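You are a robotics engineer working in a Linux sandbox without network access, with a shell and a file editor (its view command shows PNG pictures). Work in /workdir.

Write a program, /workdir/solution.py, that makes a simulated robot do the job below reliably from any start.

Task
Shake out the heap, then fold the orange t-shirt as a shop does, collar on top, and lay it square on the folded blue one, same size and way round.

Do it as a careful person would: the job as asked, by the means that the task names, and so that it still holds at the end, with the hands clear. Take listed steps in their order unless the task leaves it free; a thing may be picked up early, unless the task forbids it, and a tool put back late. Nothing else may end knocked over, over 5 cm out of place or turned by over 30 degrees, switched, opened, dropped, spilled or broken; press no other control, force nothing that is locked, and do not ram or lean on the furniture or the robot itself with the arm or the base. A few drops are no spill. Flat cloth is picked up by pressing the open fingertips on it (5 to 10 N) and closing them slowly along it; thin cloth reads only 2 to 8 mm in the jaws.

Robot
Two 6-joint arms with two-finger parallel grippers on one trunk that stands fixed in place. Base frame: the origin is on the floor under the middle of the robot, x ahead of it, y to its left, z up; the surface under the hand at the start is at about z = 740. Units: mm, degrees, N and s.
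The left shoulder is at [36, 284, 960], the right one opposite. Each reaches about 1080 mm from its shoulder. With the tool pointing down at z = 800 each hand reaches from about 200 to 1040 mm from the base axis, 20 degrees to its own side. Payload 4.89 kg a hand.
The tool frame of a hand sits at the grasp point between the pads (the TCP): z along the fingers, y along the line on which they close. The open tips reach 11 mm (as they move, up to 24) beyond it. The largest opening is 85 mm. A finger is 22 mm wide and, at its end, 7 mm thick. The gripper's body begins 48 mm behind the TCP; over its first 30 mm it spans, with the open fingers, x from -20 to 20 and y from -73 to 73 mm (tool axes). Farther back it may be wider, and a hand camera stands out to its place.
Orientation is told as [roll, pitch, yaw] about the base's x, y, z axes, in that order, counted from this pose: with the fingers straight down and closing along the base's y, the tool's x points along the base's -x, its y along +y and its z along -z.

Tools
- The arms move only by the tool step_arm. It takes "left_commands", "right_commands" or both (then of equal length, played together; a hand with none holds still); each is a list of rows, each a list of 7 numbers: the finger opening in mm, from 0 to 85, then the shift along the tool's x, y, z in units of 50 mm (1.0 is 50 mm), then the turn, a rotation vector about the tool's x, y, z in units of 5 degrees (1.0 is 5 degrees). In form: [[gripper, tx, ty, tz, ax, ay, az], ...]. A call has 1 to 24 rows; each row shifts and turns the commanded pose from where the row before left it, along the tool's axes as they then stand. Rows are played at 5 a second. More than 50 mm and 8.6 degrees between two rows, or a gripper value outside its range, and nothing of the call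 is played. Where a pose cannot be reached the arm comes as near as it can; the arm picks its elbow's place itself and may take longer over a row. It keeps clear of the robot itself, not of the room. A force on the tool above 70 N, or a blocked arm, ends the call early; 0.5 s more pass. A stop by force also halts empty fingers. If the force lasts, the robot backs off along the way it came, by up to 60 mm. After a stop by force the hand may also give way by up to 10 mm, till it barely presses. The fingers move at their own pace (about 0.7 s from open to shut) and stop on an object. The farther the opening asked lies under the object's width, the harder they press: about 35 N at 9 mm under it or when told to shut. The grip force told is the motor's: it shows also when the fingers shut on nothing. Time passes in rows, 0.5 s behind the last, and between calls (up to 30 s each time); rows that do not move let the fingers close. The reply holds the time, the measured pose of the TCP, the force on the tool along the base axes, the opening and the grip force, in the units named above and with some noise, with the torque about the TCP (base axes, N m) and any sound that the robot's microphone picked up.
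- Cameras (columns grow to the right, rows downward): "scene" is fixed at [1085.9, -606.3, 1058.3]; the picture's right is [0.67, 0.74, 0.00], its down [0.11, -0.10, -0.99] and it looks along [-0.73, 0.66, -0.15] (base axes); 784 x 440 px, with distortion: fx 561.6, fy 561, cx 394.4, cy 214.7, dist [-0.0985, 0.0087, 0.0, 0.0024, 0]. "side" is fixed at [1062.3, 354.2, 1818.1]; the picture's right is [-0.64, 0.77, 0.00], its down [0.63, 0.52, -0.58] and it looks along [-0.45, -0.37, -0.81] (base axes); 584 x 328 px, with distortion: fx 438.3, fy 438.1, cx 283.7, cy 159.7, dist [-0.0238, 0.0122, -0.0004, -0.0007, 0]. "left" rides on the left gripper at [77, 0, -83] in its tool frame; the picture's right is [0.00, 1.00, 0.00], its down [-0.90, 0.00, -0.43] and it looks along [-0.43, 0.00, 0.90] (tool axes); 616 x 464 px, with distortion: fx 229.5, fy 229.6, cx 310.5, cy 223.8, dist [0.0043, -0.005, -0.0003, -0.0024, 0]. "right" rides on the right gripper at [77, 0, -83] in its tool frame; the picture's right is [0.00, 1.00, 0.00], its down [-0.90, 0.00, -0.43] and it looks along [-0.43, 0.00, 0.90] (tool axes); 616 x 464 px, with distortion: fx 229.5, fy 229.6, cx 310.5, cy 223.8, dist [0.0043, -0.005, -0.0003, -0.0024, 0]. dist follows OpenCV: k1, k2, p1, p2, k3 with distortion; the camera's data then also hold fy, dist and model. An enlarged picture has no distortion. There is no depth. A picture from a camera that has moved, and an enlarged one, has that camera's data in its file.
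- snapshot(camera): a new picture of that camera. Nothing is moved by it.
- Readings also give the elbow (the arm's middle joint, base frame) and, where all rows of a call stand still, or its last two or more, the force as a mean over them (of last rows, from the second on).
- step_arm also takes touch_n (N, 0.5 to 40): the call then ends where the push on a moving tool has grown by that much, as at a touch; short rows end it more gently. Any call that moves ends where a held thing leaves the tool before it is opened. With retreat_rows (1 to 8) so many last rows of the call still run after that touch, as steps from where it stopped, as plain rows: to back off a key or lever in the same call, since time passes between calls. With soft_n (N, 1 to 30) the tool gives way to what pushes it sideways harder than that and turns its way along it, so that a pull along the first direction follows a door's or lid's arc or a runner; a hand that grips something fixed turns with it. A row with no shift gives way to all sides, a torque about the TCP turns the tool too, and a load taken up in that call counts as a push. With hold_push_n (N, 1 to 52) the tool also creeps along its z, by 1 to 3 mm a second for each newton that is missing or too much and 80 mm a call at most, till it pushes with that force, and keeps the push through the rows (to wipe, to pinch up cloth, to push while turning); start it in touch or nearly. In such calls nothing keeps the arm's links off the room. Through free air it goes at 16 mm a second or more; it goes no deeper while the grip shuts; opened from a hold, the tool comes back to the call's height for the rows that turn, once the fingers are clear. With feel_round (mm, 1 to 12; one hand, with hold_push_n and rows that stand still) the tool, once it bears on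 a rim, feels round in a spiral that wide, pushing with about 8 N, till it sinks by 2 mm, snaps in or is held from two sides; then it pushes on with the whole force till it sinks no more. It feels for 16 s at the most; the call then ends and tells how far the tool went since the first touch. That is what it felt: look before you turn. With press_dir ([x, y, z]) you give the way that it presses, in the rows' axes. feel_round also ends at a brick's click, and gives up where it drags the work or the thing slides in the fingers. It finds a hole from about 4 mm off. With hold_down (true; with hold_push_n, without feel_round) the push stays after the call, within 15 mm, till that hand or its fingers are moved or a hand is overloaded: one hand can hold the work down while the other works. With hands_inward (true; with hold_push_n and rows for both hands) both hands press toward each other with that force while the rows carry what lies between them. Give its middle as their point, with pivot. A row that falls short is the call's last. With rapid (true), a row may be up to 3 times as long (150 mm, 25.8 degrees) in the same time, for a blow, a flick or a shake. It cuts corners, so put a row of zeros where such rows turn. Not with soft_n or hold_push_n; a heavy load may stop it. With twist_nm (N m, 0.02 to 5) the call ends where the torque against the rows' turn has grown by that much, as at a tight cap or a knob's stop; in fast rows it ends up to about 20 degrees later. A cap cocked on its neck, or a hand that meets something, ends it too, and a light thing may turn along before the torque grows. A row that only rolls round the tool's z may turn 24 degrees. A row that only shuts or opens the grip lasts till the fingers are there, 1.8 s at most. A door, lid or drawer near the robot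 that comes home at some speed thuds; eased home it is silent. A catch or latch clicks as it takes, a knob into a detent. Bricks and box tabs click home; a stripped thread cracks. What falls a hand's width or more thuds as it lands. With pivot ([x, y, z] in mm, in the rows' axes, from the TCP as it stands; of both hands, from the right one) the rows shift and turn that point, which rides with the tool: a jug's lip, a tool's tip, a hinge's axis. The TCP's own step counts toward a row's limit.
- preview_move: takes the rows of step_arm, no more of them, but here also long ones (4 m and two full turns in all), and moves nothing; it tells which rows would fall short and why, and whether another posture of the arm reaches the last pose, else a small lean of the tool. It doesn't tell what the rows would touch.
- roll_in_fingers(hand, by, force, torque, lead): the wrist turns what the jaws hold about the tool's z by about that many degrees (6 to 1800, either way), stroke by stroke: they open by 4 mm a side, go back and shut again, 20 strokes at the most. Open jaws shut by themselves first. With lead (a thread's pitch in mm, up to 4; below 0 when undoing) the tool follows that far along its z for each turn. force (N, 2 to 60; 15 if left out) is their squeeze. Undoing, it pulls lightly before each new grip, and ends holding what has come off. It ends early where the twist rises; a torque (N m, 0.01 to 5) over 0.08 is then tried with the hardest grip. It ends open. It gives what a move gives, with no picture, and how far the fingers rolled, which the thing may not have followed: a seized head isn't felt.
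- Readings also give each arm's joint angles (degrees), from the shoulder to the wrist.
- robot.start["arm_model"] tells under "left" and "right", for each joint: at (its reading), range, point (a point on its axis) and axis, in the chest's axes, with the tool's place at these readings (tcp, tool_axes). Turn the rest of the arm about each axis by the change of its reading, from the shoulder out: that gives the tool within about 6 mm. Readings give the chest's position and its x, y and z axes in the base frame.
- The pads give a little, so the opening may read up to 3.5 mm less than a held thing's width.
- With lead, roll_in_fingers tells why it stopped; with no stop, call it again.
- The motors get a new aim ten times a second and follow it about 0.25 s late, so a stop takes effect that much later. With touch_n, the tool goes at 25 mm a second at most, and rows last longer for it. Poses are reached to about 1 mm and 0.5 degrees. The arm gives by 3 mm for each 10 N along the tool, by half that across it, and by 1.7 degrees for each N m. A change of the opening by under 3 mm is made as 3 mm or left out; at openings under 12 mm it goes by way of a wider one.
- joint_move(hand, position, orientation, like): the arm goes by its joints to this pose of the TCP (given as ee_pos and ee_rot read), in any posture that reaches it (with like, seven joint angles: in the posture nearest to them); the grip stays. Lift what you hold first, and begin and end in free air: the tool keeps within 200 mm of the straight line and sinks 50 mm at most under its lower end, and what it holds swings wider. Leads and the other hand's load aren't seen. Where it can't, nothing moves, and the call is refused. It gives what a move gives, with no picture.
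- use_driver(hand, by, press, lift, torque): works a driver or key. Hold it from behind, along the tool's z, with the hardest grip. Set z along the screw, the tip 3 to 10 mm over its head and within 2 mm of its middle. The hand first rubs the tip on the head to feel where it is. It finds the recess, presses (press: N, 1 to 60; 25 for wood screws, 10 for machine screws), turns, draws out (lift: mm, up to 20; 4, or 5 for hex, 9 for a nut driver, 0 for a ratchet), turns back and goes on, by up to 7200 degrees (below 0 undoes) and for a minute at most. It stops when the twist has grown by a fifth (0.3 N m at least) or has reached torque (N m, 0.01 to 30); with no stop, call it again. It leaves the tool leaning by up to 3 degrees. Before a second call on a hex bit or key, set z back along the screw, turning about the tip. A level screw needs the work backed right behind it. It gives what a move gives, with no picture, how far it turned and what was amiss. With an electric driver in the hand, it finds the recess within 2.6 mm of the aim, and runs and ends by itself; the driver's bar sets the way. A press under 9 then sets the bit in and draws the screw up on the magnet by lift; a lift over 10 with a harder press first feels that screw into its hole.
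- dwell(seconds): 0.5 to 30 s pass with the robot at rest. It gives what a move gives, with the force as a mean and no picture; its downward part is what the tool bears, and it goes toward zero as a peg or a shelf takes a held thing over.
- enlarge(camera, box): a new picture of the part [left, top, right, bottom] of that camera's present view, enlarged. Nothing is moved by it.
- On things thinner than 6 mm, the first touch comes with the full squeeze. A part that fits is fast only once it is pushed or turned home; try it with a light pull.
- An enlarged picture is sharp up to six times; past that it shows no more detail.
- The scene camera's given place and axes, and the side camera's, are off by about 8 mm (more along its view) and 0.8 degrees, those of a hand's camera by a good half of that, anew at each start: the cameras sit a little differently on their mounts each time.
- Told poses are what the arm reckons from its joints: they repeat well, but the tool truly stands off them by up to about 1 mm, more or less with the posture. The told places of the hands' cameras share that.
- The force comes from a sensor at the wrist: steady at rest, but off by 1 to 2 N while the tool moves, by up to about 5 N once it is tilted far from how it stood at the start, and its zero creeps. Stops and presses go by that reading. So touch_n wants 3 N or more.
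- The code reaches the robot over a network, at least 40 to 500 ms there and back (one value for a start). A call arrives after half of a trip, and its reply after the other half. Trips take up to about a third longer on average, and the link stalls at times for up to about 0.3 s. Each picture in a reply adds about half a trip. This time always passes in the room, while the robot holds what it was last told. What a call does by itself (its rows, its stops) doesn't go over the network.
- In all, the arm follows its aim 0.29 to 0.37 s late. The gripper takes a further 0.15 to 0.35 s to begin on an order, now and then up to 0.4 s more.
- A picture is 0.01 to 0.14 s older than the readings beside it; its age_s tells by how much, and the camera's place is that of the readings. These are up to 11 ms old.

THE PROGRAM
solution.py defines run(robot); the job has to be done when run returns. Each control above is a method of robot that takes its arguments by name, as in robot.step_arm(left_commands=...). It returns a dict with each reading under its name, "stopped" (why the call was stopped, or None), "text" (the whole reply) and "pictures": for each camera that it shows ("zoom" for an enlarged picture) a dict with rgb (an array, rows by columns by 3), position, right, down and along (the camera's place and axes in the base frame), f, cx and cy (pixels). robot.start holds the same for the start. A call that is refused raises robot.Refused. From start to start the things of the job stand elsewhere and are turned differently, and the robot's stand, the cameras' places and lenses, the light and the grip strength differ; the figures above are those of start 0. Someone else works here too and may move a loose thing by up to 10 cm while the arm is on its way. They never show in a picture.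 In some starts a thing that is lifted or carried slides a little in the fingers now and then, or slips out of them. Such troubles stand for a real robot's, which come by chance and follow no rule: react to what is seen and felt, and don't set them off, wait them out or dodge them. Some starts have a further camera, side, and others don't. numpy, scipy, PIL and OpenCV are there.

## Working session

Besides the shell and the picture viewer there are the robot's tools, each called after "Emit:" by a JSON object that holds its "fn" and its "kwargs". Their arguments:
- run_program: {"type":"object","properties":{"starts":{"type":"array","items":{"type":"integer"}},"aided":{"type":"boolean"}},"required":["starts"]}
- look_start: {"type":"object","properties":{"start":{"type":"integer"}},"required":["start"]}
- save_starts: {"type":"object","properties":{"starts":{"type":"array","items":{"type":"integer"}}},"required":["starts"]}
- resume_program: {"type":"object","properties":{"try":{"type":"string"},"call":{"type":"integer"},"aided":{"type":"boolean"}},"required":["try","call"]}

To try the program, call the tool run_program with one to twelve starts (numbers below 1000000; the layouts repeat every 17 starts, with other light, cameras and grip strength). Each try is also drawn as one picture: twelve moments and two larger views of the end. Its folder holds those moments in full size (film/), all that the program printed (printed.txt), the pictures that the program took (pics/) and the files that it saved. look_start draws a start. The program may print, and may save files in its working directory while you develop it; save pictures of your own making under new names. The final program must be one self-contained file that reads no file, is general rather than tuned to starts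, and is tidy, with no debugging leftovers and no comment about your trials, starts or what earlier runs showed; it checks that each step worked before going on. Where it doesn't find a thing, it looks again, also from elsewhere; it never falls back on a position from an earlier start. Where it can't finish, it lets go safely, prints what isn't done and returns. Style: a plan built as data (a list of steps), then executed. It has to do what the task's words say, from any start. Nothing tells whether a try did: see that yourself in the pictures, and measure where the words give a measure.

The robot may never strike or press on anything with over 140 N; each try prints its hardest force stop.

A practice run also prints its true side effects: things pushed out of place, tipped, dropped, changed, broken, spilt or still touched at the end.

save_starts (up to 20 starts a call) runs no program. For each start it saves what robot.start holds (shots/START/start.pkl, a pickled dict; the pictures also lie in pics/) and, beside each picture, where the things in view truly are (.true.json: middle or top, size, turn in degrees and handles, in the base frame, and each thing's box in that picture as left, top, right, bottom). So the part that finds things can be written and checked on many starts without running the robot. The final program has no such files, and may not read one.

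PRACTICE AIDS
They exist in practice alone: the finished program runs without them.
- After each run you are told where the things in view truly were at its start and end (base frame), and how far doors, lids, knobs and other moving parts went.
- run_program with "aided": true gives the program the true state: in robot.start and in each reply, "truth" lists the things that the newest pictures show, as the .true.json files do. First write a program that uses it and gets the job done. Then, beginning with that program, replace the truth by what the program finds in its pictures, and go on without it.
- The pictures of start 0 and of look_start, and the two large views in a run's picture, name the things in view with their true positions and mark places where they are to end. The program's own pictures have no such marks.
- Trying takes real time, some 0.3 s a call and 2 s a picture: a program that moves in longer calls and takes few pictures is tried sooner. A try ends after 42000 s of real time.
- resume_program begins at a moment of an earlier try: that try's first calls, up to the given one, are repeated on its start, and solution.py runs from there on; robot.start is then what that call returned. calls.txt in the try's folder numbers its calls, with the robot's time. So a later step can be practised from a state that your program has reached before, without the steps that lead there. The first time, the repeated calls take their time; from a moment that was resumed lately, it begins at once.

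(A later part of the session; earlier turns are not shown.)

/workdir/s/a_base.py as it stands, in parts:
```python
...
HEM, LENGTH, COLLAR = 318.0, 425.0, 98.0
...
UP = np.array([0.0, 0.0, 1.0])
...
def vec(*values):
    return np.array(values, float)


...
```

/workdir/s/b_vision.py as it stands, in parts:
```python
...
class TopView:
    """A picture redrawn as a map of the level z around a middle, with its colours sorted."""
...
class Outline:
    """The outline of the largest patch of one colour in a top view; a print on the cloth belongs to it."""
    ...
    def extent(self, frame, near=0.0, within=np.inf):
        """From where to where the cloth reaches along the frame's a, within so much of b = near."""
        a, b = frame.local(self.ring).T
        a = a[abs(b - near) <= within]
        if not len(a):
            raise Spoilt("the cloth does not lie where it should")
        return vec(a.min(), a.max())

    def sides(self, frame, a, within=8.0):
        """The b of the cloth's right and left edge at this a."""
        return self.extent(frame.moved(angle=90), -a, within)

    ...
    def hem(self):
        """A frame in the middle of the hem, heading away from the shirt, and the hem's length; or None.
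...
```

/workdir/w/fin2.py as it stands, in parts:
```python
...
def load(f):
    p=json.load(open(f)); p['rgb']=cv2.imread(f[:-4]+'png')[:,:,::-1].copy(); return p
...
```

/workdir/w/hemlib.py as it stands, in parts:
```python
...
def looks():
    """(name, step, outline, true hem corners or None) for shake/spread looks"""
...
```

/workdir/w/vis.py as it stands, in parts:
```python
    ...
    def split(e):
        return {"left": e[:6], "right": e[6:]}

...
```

Emit:
{"fn": "run_program", "kwargs": {"starts": [1,4,10,13,15,16,0,2,6,8,12,14], "aided": true}}

```text
start 1: the program ran to its end; ended at 389 s after 197 calls; force stops 0; side effects: none; picture: runs/027_start1/film.png
truly, at the start (base frame, mm): orange t-shirt middle [781.0, 4.0, 772.0], its own corners (two of the hem, then the upper outer ends) [[717.0, 51.0, 741.0], [778.0, 11.0, 741.0], [756.0, -103.0, 741.0], [788.0, 99.0, 741.0]], the middle of its top edge [831.0, -67.0, 745.0], 21% lying open; folded blue t-shirt middle [830.0, 360.0, 779.0], turned -134.0 degrees; folded white t-shirt middle [840.0, 356.0, 758.0], turned -137.0 degrees; wicker mat middle [837.0, 360.0, 744.0], turned -135.0 degrees
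truly, at the end (base frame, mm): orange t-shirt middle [600.0, -85.0, 747.0], its own corners (two of the hem, then the upper outer ends) [[542.0, 168.0, 742.0], [336.0, -54.0, 742.0], [555.0, -258.0, 741.0], [720.0, -63.0, 741.0]], the middle of its top edge [757.0, -195.0, 742.0], 80% lying open
>>> spread at 68
flip: the shirt lies face up
lay it face down: the shirt lies face up
spread the shirt: the shirt does not lie flat
spread the shirt: the hem does not show
spread the shirt: the shirt does not lie flat
>>> spread at 234
crumple: crumpled
shake out the heap: the hem does not show yet
spread the shirt: a point of the collar lies tucked under
lay it face down: the shirt lies face up
Not done: spread the shirt, lay it face down, flip, crumple

start 4: the program ran to its end; ended at 371 s after 173 calls; force stops 0; side effects: none; picture: runs/027_start4/film.png
truly, at the start (base frame, mm): orange t-shirt middle [776.0, -64.0, 772.0], its own corners (two of the hem, then the upper outer ends) [[698.0, -78.0, 741.0], [769.0, -62.0, 741.0], [836.0, -157.0, 741.0], [713.0, 6.0, 741.0]], the middle of its top edge [862.0, -77.0, 745.0], 20% lying open; folded blue t-shirt middle [581.0, 248.0, 779.0], turned -91.0 degrees; folded white t-shirt middle [591.0, 250.0, 758.0], turned -94.0 degrees; wicker mat middle [586.0, 252.0, 744.0], turned -92.0 degrees; coffee mill crank middle [1070.0, 496.0, 1023.0], turned to -0.0 degrees (shut 0.0, open 360.0)
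truly, at the end (base frame, mm): orange t-shirt middle [701.0, -158.0, 745.0], its own corners (two of the hem, then the upper outer ends) [[965.0, -165.0, 742.0], [815.0, -370.0, 742.0], [495.0, -289.0, 749.0], [723.0, 90.0, 743.0]], the middle of its top edge [545.0, -76.0, 747.0], 89% lying open
truly, parts that move: coffee mill crank turns from 0 (shut) to 360 (open) degrees: -0 at the start, -0 to -0 on the way, -0 at the end
>>> spread at 75
flip: the shirt lies face up
lay it face down: the shirt lies face up
>>> spread at 166
crumple: crumpled
shake out the heap: the hem does not show yet
>>> spread at 274
crumple: crumpled
shake out the heap: the hem does not show yet
shake out the heap: the hem does not show yet
Not done: shake out the heap, spread the shirt, lay it face down, flip, crumple

start 10: the program ran to its end; ended at 300 s after 149 calls; force stops 0; side effects: none; picture: runs/027_start10/film.png
truly, at the start (base frame, mm): orange t-shirt middle [556.0, -78.0, 772.0], its own corners (two of the hem, then the upper outer ends) [[477.0, -65.0, 741.0], [550.0, -73.0, 741.0], [583.0, -185.0, 741.0], [518.0, 9.0, 741.0]], the middle of its top edge [633.0, -117.0, 745.0], 21% lying open; folded blue t-shirt middle [395.0, 245.0, 779.0], turned -89.0 degrees; folded white t-shirt middle [405.0, 249.0, 758.0], turned -91.0 degrees; wicker mat middle [400.0, 250.0, 744.0], turned -90.0 degrees; coffee mill crank middle [870.0, 496.0, 1023.0], turned to -0.0 degrees (shut 0.0, open 360.0)
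truly, at the end (base frame, mm): orange t-shirt middle [524.0, -153.0, 744.0], its own corners (two of the hem, then the upper outer ends) [[559.0, 95.0, 742.0], [773.0, -111.0, 751.0], [579.0, -341.0, 748.0], [321.0, -125.0, 754.0]], the middle of its top edge [379.0, -283.0, 742.0], 91% lying open
truly, parts that move: coffee mill crank turns from 0 (shut) to 360 (open) degrees: -0 at the start, -0 to -0 on the way, -0 at the end
spread the shirt: a point of the collar lies tucked under
>>> spread at 101
flip: the shirt lies face up
lay it face down: the shirt lies face up
spread the shirt: the shirt does not lie flat
spread the shirt: the shirt does not lie flat
spread the shirt: the shirt does not lie flat
>>> spread at 293
crumple: end
Not done: shake out the heap, spread the shirt, lay it face down, flip, crumple

start 13: the program ran to its end; ended at 342 s after 160 calls; force stops 0; side effects: none; picture: runs/027_start13/film.png
truly, at the start (base frame, mm): orange t-shirt middle [679.0, -181.0, 772.0], its own corners (two of the hem, then the upper outer ends) [[602.0, -164.0, 741.0], [674.0, -176.0, 741.0], [700.0, -289.0, 741.0], [647.0, -92.0, 741.0]], the middle of its top edge [754.0, -225.0, 745.0], 20% lying open; folded blue t-shirt middle [536.0, 96.0, 779.0], turned -88.0 degrees; folded white t-shirt middle [547.0, 101.0, 758.0], turned -90.0 degrees; wicker mat middle [541.0, 100.0, 744.0], turned -89.0 degrees
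truly, at the end (base frame, mm): orange t-shirt middle [662.0, -287.0, 745.0], its own corners (two of the hem, then the upper outer ends) [[692.0, -42.0, 742.0], [924.0, -255.0, 742.0], [737.0, -507.0, 741.0], [489.0, -240.0, 741.0]], the middle of its top edge [514.0, -413.0, 742.0], 90% lying open
truly, parts that move: coffee mill crank turns from 0 (shut) to 360 (open) degrees: -0 at the start, -0 to -0 on the way, -0 at the end
>>> spread at 73
flip: the shirt lies face up
spread the shirt: the shirt does not lie flat
lay it face down: the shirt lies face up
spread the shirt: the shirt does not lie flat
>>> spread at 222
crumple: crumpled
shake out the heap: the hem does not show yet
>>> spread at 336
crumple: end
Not done: shake out the heap, spread the shirt, lay it face down, flip, crumple

start 15: the program ran to its end; ended at 355 s after 174 calls; force stops 0; side effects: none; picture: runs/027_start15/film.png
truly, at the start (base frame, mm): orange t-shirt middle [688.0, -353.0, 772.0], its own corners (two of the hem, then the upper outer ends) [[611.0, -372.0, 741.0], [681.0, -351.0, 741.0], [755.0, -441.0, 741.0], [620.0, -288.0, 741.0]], the middle of its top edge [775.0, -360.0, 745.0], 21% lying open; folded blue t-shirt middle [469.0, -59.0, 779.0], turned -93.0 degrees; folded white t-shirt middle [479.0, -59.0, 758.0], turned -95.0 degrees; wicker mat middle [474.0, -55.0, 744.0], turned -94.0 degrees
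truly, at the end (base frame, mm): orange t-shirt middle [627.0, -436.0, 752.0], its own corners (two of the hem, then the upper outer ends) [[546.0, -274.0, 742.0], [459.0, -293.0, 741.0], [752.0, -371.0, 749.0], [640.0, -444.0, 766.0]], the middle of its top edge [713.0, -612.0, 748.0], 45% lying open
truly, parts that move: coffee mill crank turns from 0 (shut) to 360 (open) degrees: -0 at the start, -0 to -0 on the way, -0 at the end; grounds drawer slides from 0 (shut) to 85 (open) mm: 0 at the start, 0 to 0 on the way, 0 at the end; odds and ends drawer slides from 0 (shut) to 435 (open) mm: 0 at the start, 0 to 0 on the way, 0 at the end
>>> spread at 72
flip: the shirt lies face up
lay it face down: the shirt lies face up
>>> spread at 169
crumple: crumpled
shake out the heap: the hem does not show yet
shake out the heap: the hem does not show yet
shake out the heap: the hem does not show yet
shake out the heap: the hem does not show yet
shake out the heap: the hem does not show yet
Not done: shake out the heap, spread the shirt, lay it face down, flip, crumple

start 16: the program ran to its end; ended at 363 s after 162 calls; force stops 0; side effects: none; picture: runs/027_start16/film.png
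truly, at the start (base frame, mm): orange t-shirt middle [790.0, 21.0, 772.0], its own corners (two of the hem, then the upper outer ends) [[728.0, 70.0, 741.0], [787.0, 28.0, 741.0], [761.0, -86.0, 741.0], [800.0, 115.0, 741.0]], the middle of its top edge [837.0, -52.0, 745.0], 21% lying open; folded blue t-shirt middle [877.0, 389.0, 779.0], turned -134.0 degrees; folded white t-shirt middle [887.0, 385.0, 758.0], turned -136.0 degrees; wicker mat middle [884.0, 389.0, 744.0], turned -135.0 degrees
truly, at the end (base frame, mm): orange t-shirt middle [598.0, -13.0, 750.0], its own corners (two of the hem, then the upper outer ends) [[545.0, 236.0, 743.0], [339.0, -5.0, 742.0], [601.0, -252.0, 748.0], [680.0, 29.0, 745.0]], the middle of its top edge [755.0, -65.0, 742.0], 75% lying open
>>> spread at 77
flip: the shirt lies face up
lay it face down: the shirt lies face up
spread the shirt: the shirt does not lie flat
spread the shirt: the shirt does not lie flat
shake out the heap: the cloth slipped out of the fingers
shake out the heap: the hem does not show yet
lay it face down: the shirt lies face up
Not done: spread the shirt, lay it face down, flip, crumple

start 0: the program ran to its end; ended at 394 s after 200 calls; force stops 0; side effects: none; picture: runs/027_start0/film.png
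truly, at the start (base frame, mm): orange t-shirt middle [742.0, -9.0, 772.0], its own corners (two of the hem, then the upper outer ends) [[685.0, 46.0, 741.0], [740.0, -2.0, 741.0], [703.0, -113.0, 741.0], [761.0, 83.0, 741.0]], the middle of its top edge [782.0, -86.0, 745.0], 21% lying open; folded blue t-shirt middle [786.0, 262.0, 779.0], turned -135.0 degrees; folded white t-shirt middle [795.0, 257.0, 758.0], turned -138.0 degrees; wicker mat middle [793.0, 262.0, 744.0], turned -137.0 degrees
truly, at the end (base frame, mm): orange t-shirt middle [553.0, -107.0, 745.0], its own corners (two of the hem, then the upper outer ends) [[576.0, 129.0, 752.0], [782.0, -92.0, 764.0], [578.0, -329.0, 748.0], [373.0, -64.0, 741.0]], the middle of its top edge [409.0, -240.0, 744.0], 84% lying open
shake out the heap: the hem does not show yet
shake out the heap: the hem does not show yet
shake out the heap: the hem does not show yet
spread the shirt: the shirt does not lie flat
spread the shirt: the shirt does not lie flat
spread the shirt: the shirt does not lie flat
lay it face down: the shirt lies face up
spread the shirt: the shirt does not lie flat
spread the shirt: the hem does not show
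spread the shirt: the shirt does not lie flat
Not done: spread the shirt, lay it face down, flip, crumple

start 2: the program ran to its end; ended at 318 s after 144 calls; force stops 0; side effects: none; picture: runs/027_start2/film.png
truly, at the start (base frame, mm): orange t-shirt middle [621.0, -122.0, 772.0], its own corners (two of the hem, then the upper outer ends) [[542.0, -116.0, 741.0], [615.0, -118.0, 741.0], [656.0, -227.0, 741.0], [578.0, -38.0, 741.0]], the middle of its top edge [701.0, -156.0, 745.0], 21% lying open; folded blue t-shirt middle [429.0, 191.0, 779.0], turned -85.0 degrees; folded white t-shirt middle [441.0, 198.0, 758.0], turned -87.0 degrees; wicker mat middle [434.0, 196.0, 744.0], turned -86.0 degrees
truly, at the end (base frame, mm): orange t-shirt middle [543.0, -202.0, 745.0], its own corners (two of the hem, then the upper outer ends) [[581.0, 69.0, 742.0], [802.0, -157.0, 742.0], [593.0, -384.0, 741.0], [356.0, -205.0, 758.0]], the middle of its top edge [405.0, -339.0, 742.0], 91% lying open
>>> spread at 106
crumple: crumpled
shake out the heap: the hem does not show yet
spread the shirt: the shirt does not lie flat
spread the shirt: the hem does not show
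spread the shirt: the shirt does not lie flat
>>> spread at 311
crumple: end
Not done: shake out the heap, spread the shirt, lay it face down, flip, crumple

start 6: the program ran to its end; ended at 323 s after 146 calls; force stops 0; side effects: none; picture: runs/027_start6/film.png
truly, at the start (base frame, mm): orange t-shirt middle [820.0, -109.0, 772.0], its own corners (two of the hem, then the upper outer ends) [[770.0, -47.0, 741.0], [819.0, -101.0, 741.0], [767.0, -206.0, 741.0], [851.0, -20.0, 741.0]], the middle of its top edge [849.0, -191.0, 745.0], 21% lying open; folded blue t-shirt middle [872.0, 254.0, 779.0], turned -137.0 degrees
truly, at the end (base frame, mm): orange t-shirt middle [607.0, -116.0, 745.0], its own corners (two of the hem, then the upper outer ends) [[595.0, 159.0, 747.0], [849.0, -18.0, 749.0], [688.0, -276.0, 743.0], [403.0, -92.0, 748.0]], the middle of its top edge [504.0, -282.0, 742.0], 92% lying open
shake out the heap: the hem does not show yet
>>> spread at 144
crumple: crumpled
shake out the heap: the hem does not show yet
shake out the heap: the hem does not show yet
spread the shirt: a point of the collar lies tucked under
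>>> spread at 316
crumple: end
Not done: shake out the heap, spread the shirt, lay it face down, flip, crumple

start 8: the program ran to its end; ended at 383 s after 189 calls; force stops 0; side effects: none; picture: runs/027_start8/film.png
truly, at the start (base frame, mm): orange t-shirt middle [767.0, -97.0, 772.0], its own corners (two of the hem, then the upper outer ends) [[695.0, -64.0, 741.0], [763.0, -91.0, 741.0], [765.0, -208.0, 741.0], [755.0, -4.0, 741.0]], the middle of its top edge [831.0, -157.0, 745.0], 21% lying open
truly, at the end (base frame, mm): orange t-shirt middle [585.0, -114.0, 744.0], its own corners (two of the hem, then the upper outer ends) [[847.0, -37.0, 746.0], [572.0, 125.0, 742.0], [382.0, -114.0, 741.0], [711.0, -343.0, 748.0]], the middle of its top edge [459.0, -268.0, 742.0], 92% lying open
shake out the heap: the hem does not show yet
spread the shirt: the shirt does not lie flat
spread the shirt: the shirt does not lie flat
shake out the heap: the hem does not show yet
spread the shirt: the shirt does not lie flat
spread the shirt: the shirt does not lie flat
shake out the heap: the hem does not show yet
shake out the heap: the hem does not show yet
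spread the shirt: the shirt does not lie flat
Not done: spread the shirt, lay it face down, flip, crumple

start 12: the program ran to its end; ended at 367 s after 183 calls; force stops 0; side effects: none; picture: runs/027_start12/film.png
truly, at the start (base frame, mm): orange t-shirt middle [784.0, -49.0, 772.0], its own corners (two of the hem, then the upper outer ends) [[733.0, 11.0, 741.0], [783.0, -42.0, 741.0], [735.0, -148.0, 741.0], [813.0, 41.0, 741.0]], the middle of its top edge [817.0, -130.0, 745.0], 21% lying open; folded blue t-shirt middle [860.0, 323.0, 779.0], turned -130.0 degrees; folded white t-shirt middle [874.0, 319.0, 758.0], turned -133.0 degrees; wicker mat middle [867.0, 323.0, 744.0], turned -131.0 degrees
truly, at the end (base frame, mm): orange t-shirt middle [630.0, -42.0, 745.0], its own corners (two of the hem, then the upper outer ends) [[605.0, 197.0, 746.0], [835.0, -2.0, 745.0], [724.0, -246.0, 743.0], [439.0, -15.0, 741.0]], the middle of its top edge [513.0, -203.0, 742.0], 85% lying open
spread the shirt: the shirt has been moved
spread the shirt: the shirt has been moved
spread the shirt: the shirt does not lie flat
lay it face down: the shirt lies face up
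>>> spread at 215
crumple: crumpled
shake out the heap: the hem does not show yet
lay it face down: the shirt lies face up
spread the shirt: the shirt does not lie flat
Not done: spread the shirt, lay it face down, flip, crumple

start 14: the program ran to its end; ended at 357 s after 173 calls; force stops 0; side effects: none; picture: runs/027_start14/film.png
truly, at the start (base frame, mm): orange t-shirt middle [570.0, -87.0, 772.0], its own corners (two of the hem, then the upper outer ends) [[493.0, -69.0, 741.0], [565.0, -82.0, 741.0], [591.0, -195.0, 741.0], [539.0, 2.0, 741.0]], the middle of its top edge [645.0, -132.0, 745.0], 20% lying open; folded blue t-shirt middle [395.0, 245.0, 779.0], turned -89.0 degrees; folded white t-shirt middle [405.0, 249.0, 758.0], turned -91.0 degrees; wicker mat middle [400.0, 250.0, 744.0], turned -90.0 degrees
truly, at the end (base frame, mm): orange t-shirt middle [521.0, -167.0, 745.0], its own corners (two of the hem, then the upper outer ends) [[569.0, 101.0, 747.0], [766.0, -117.0, 764.0], [525.0, -354.0, 753.0], [294.0, -94.0, 744.0]], the middle of its top edge [388.0, -308.0, 742.0], 89% lying open
truly, parts that move: coffee mill crank turns from 0 (shut) to 360 (open) degrees: -0 at the start, -0 to -0 on the way, -0 at the end
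shake out the heap: the hem does not show yet
>>> spread at 128
crumple: crumpled
shake out the heap: the fingers shut on too little cloth
shake out the heap: the hem does not show yet
spread the shirt: the shirt does not lie flat
>>> spread at 268
crumple: crumpled
>>> spread at 350
crumple: end
Not done: shake out the heap, spread the shirt, lay it face down, flip, crumple
```

```bash
cd /workdir && python w/looks3.py 200 620 027_0:2:0 027_8:2:0 027_10:4:0 027_16:4:0 && echo ok; for s in 0 8 10 16; do echo "== $s"; grep "^LOOK\|TROUBLE\|^STEP" runs/027_start$s/log.txt | cut -c1-60 | awk '{printf "%s ", ($1=="LOOK") ? "L"$2 : ($1=="STEP") ? "["$2"]" : "!"$(NF-1)"_"$NF}' ; echo; done
```

```text
ok
== 0
[look] L0 [first] L1 [shake] L2 L3 !show_yet [shake] L4 L5 !show_yet [shake] L6 L7 !show_yet [shake] L8 L9 [spread] L10 !lie_flat [spread] L11 L12 !lie_flat [shake] L13 L14 [spread] L15 !lie_flat [spread] L16 L17 [lay] !face_up [spread] L18 L19 !lie_flat [spread] L20 !not_show [shake] L21 L22 [spread] L23 !lie_flat 
== 8
[look] L0 [first] L1 [shake] L2 L3 !show_yet [shake] L4 L5 [spread] L6 !lie_flat [spread] L7 L8 !lie_flat [shake] L9 L10 !show_yet [shake] L11 L12 [spread] L13 !lie_flat [spread] L14 L15 !lie_flat [shake] L16 L17 !show_yet [shake] L18 L19 !show_yet [shake] L20 L21 [spread] L22 !lie_flat 
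== 10
[look] L0 [first] [shake] L1 L2 [spread] L3 !tucked_under [spread] L4 L5 [lay] [flip] !face_up [spread] L6 L7 [lay] !face_up [spread] L8 L9 !lie_flat [spread] L10 L11 !lie_flat [shake] L12 L13 [spread] L14 !lie_flat [spread] L15 L16 [lay] [flip] [crumple] !Spoilt_end 
== 16
[look] L0 [first] [shake] L1 L2 [spread] L3 [lay] [flip] !face_up [spread] L4 L5 [lay] !face_up [spread] L6 L7 !lie_flat [spread] L8 L9 !lie_flat [shake] L10 !the_fingers [shake] L11 L12 !show_yet [shake] L13 L14 [spread] L15 [lay] !face_up 
```

View /workdir/w/o.jpg

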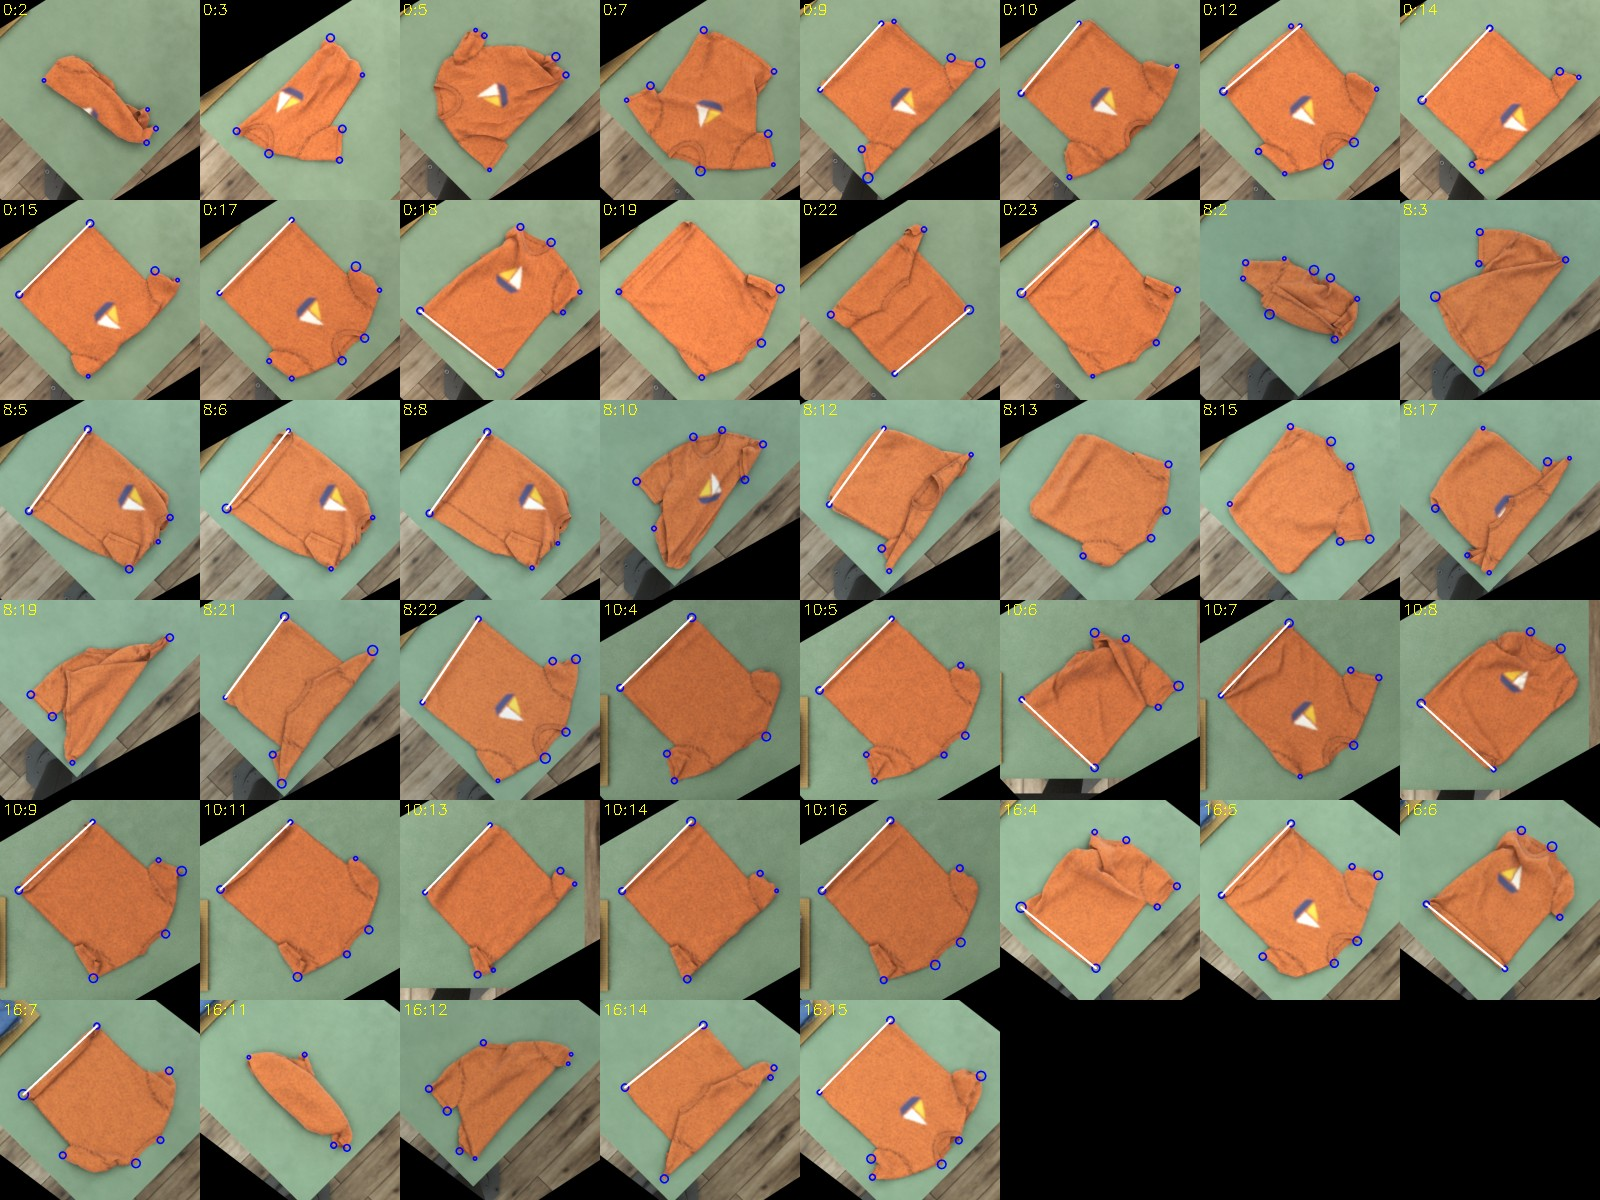

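```bash
cd /workdir && python w/looks3.py 200 620 027_15:8:0 027_4:8:0 027_1:6:0 027_2:5:0 027_12:2:0 && cat > w/flat.py <<'E'
import sys,glob,pickle,re,ast
for f in ('a_base','b_vision','c_arms','d_job'): exec(open(f'/workdir/s/{f}.py').read())
for d in sorted(sum((glob.glob(f'/workdir/runs/{r}_*') for r in sys.argv[1:]),[])):
    L=pickle.load(open(d+'/looks.pkl','rb')); lines=open(d+'/log.txt').read().split('\n'); step=None; low=None; n=0
    for i,l in enumerate(lines):
        if l.startswith('STEP'): n=n+1 if l[5:7]=='sp' and step[:2]=='sp' else 0; step=l[5:]; low=None
        m=re.search(r'\|l \[\S+ \S+ (\d+)\]',l)
        if m and low is None and 'glance' in lines[i-2] and int(m[1])>200: low=int(m[1])<380
        m=re.match(r'LOOK (\d+) orange z (\S+) area (\d+) print (\d+).*box \[\s*(\S+)\s+(\S+)\s*\]',l)
        if m and step[:2]=='sp' and low is not None:
            p=L[int(m[1])]; p=dict(p,position=p['position']-740*UP); v=TopView(p,vec(float(m[5]),float(m[6])),380,3); o=Outline(v,v.orange); why=[]
            if not o.hem(): why=['no hem']
            else:
                ax=o.hem()[0]; top=o.extent(ax)[0]
                if not LENGTH-25<-top<LENGTH+20: why.append(f'len {-top:.0f}')
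                try:
                    body,arms,sh=(abs(vec(*(o.sides(ax,a) for a in st))) for st in ((-25,-100,-170),(top+110,top+160),(top+55,)))
                    if abs(body-HEM/2).max()>=15: why.append(f'body {body.round().tolist()}')
                    if arms.min()<=HEM/2-15: why.append(f'arms {arms.min():.0f}')
                    if sh.min()<=.36*HEM: why.append(f'shoulders {sh.min():.0f}')
                    if o.extent(ax,0,10)[0]<=top+3: why.append('dip')
                except Spoilt: why.append('?')
            if why or n: print(d.split('/')[-1],m[1],'retry' if n else 'first','low' if low else 'full','up' if int(m[4])>1200 else 'down',m[3],why or 'OK')
E
python w/flat.py 025 026 027
```

```text
025_start10 5 retry full down 139920 OK
025_start15 5 retry full down 138604 OK
025_start16 3 first full down 121661 ['len 390', 'body [[151.0, 156.0], [156.0, 152.0], [159.0, 142.0]]', 'dip']
025_start16 5 retry full down 133544 OK
025_start7 5 retry full down 136865 OK
026_start13 21 first low up 116832 ['len 366']
026_start13 23 retry full up 138097 OK
026_start16 9 first low down 134446 ['no hem']
026_start16 26 first full up 118735 ['body [[141.0, 151.0], [130.0, 158.0], [124.0, 162.0]]']
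026_start16 28 retry full up 127217 OK
026_start5 16 first full down 132856 ['body [[159.0, 146.0], [167.0, 142.0], [168.0, 142.0]]']
026_start5 18 retry full down 134538 OK
026_start7 16 first full down 129682 ['body [[164.0, 142.0], [167.0, 136.0], [168.0, 139.0]]']
026_start7 18 retry full down 131612 ['body [[162.0, 142.0], [163.0, 147.0], [161.0, 152.0]]']
026_start7 21 first low down 114452 ['len 345']
026_start7 23 retry full down 135950 OK
027_start0 10 first low up 125667 ['len 356']
027_start0 12 retry full up 126782 ['len 384']
027_start0 15 first low up 118417 ['len 347']
027_start0 17 retry full up 137831 OK
027_start0 19 first full down 134671 ['no hem']
027_start0 23 first full down 126472 ['len 400']
027_start1 7 first full down 142660 ['no hem']
027_start1 11 first low down 127875 ['len 365', 'dip']
027_start1 13 retry full down 143505 OK
027_start1 20 retry full up 137857 OK
027_start10 5 retry full down 142338 OK
027_start10 9 first full down 138699 ['body [[164.0, 158.0], [171.0, 154.0], [176.0, 152.0]]', 'dip']
027_start10 11 retry full down 134658 ['body [[161.0, 161.0], [171.0, 155.0], [180.0, 149.0]]', 'dip']
027_start10 14 first low down 116752 ['len 352']
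027_start10 16 retry full down 137144 OK
027_start12 18 first full down 128008 ['len 389']
027_start13 5 first full up 125633 ['body [[152.0, 166.0], [146.0, 161.0], [144.0, 157.0]]']
027_start13 7 retry full up 137601 OK
027_start13 9 first full down 127229 ['len 398']
027_start13 11 retry full down 132767 OK
027_start14 12 first full down 139134 ['dip']
027_start14 14 retry full down 138066 OK
027_start16 7 first full down 125317 ['len 393']
027_start16 9 retry full down 124319 ['len 390', 'body [[159.0, 161.0], [168.0, 150.0], [177.0, 150.0]]']
027_start2 9 first full down 134258 ['no hem']
027_start2 13 first low down 117947 ['len 366']
027_start2 15 retry full down 135666 OK
027_start6 15 retry full down 137653 OK
027_start8 6 first full up 112430 ['len 386', 'arms 122', 'shoulders 105', 'dip']
027_start8 8 retry full up 106759 ['len 379', 'arms 126', 'dip']
027_start8 13 first low down 112703 ['no hem']
027_start8 15 retry full down 118321 ['no hem']
027_start8 22 first low up 138439 ['body [[157.0, 166.0], [151.0, 173.0], [144.0, 178.0]]']
```

```bash
cd /workdir; ls; ls s; cat mk.sh; wc -l s/*.py
```

```text
mk.sh
pics
runs
s
s_012
s_016
s_018
s_020
s_021
s_023
s_025
s_026
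shots
solution.py
solution_024.py
start0
w
a_base.py
b_vision.py
c_arms.py
d_job.py
x0.py
x1.py
x2.py
x3.py
x4.py
x5.py
x6.py
z_debug.py
z_state.py
#!/bin/bash
# mk.sh [extra files...]
cd /workdir; python - "$@" <<'P'
import sys
parts=[open(f).read().strip('\n') for f in ['s/a_base.py','s/b_vision.py','s/c_arms.py','s/d_job.py']+sys.argv[1:]]
open('solution.py','w').write('\n\n\n'.join(parts)+'\n')
P
  218 s/a_base.py
  263 s/b_vision.py
  271 s/c_arms.py
  539 s/d_job.py
    2 s/x0.py
   42 s/x1.py
   27 s/x2.py
   24 s/x3.py
   14 s/x4.py
    8 s/x5.py
   19 s/x6.py
   49 s/z_debug.py
   10 s/z_state.py
 1486 total
```

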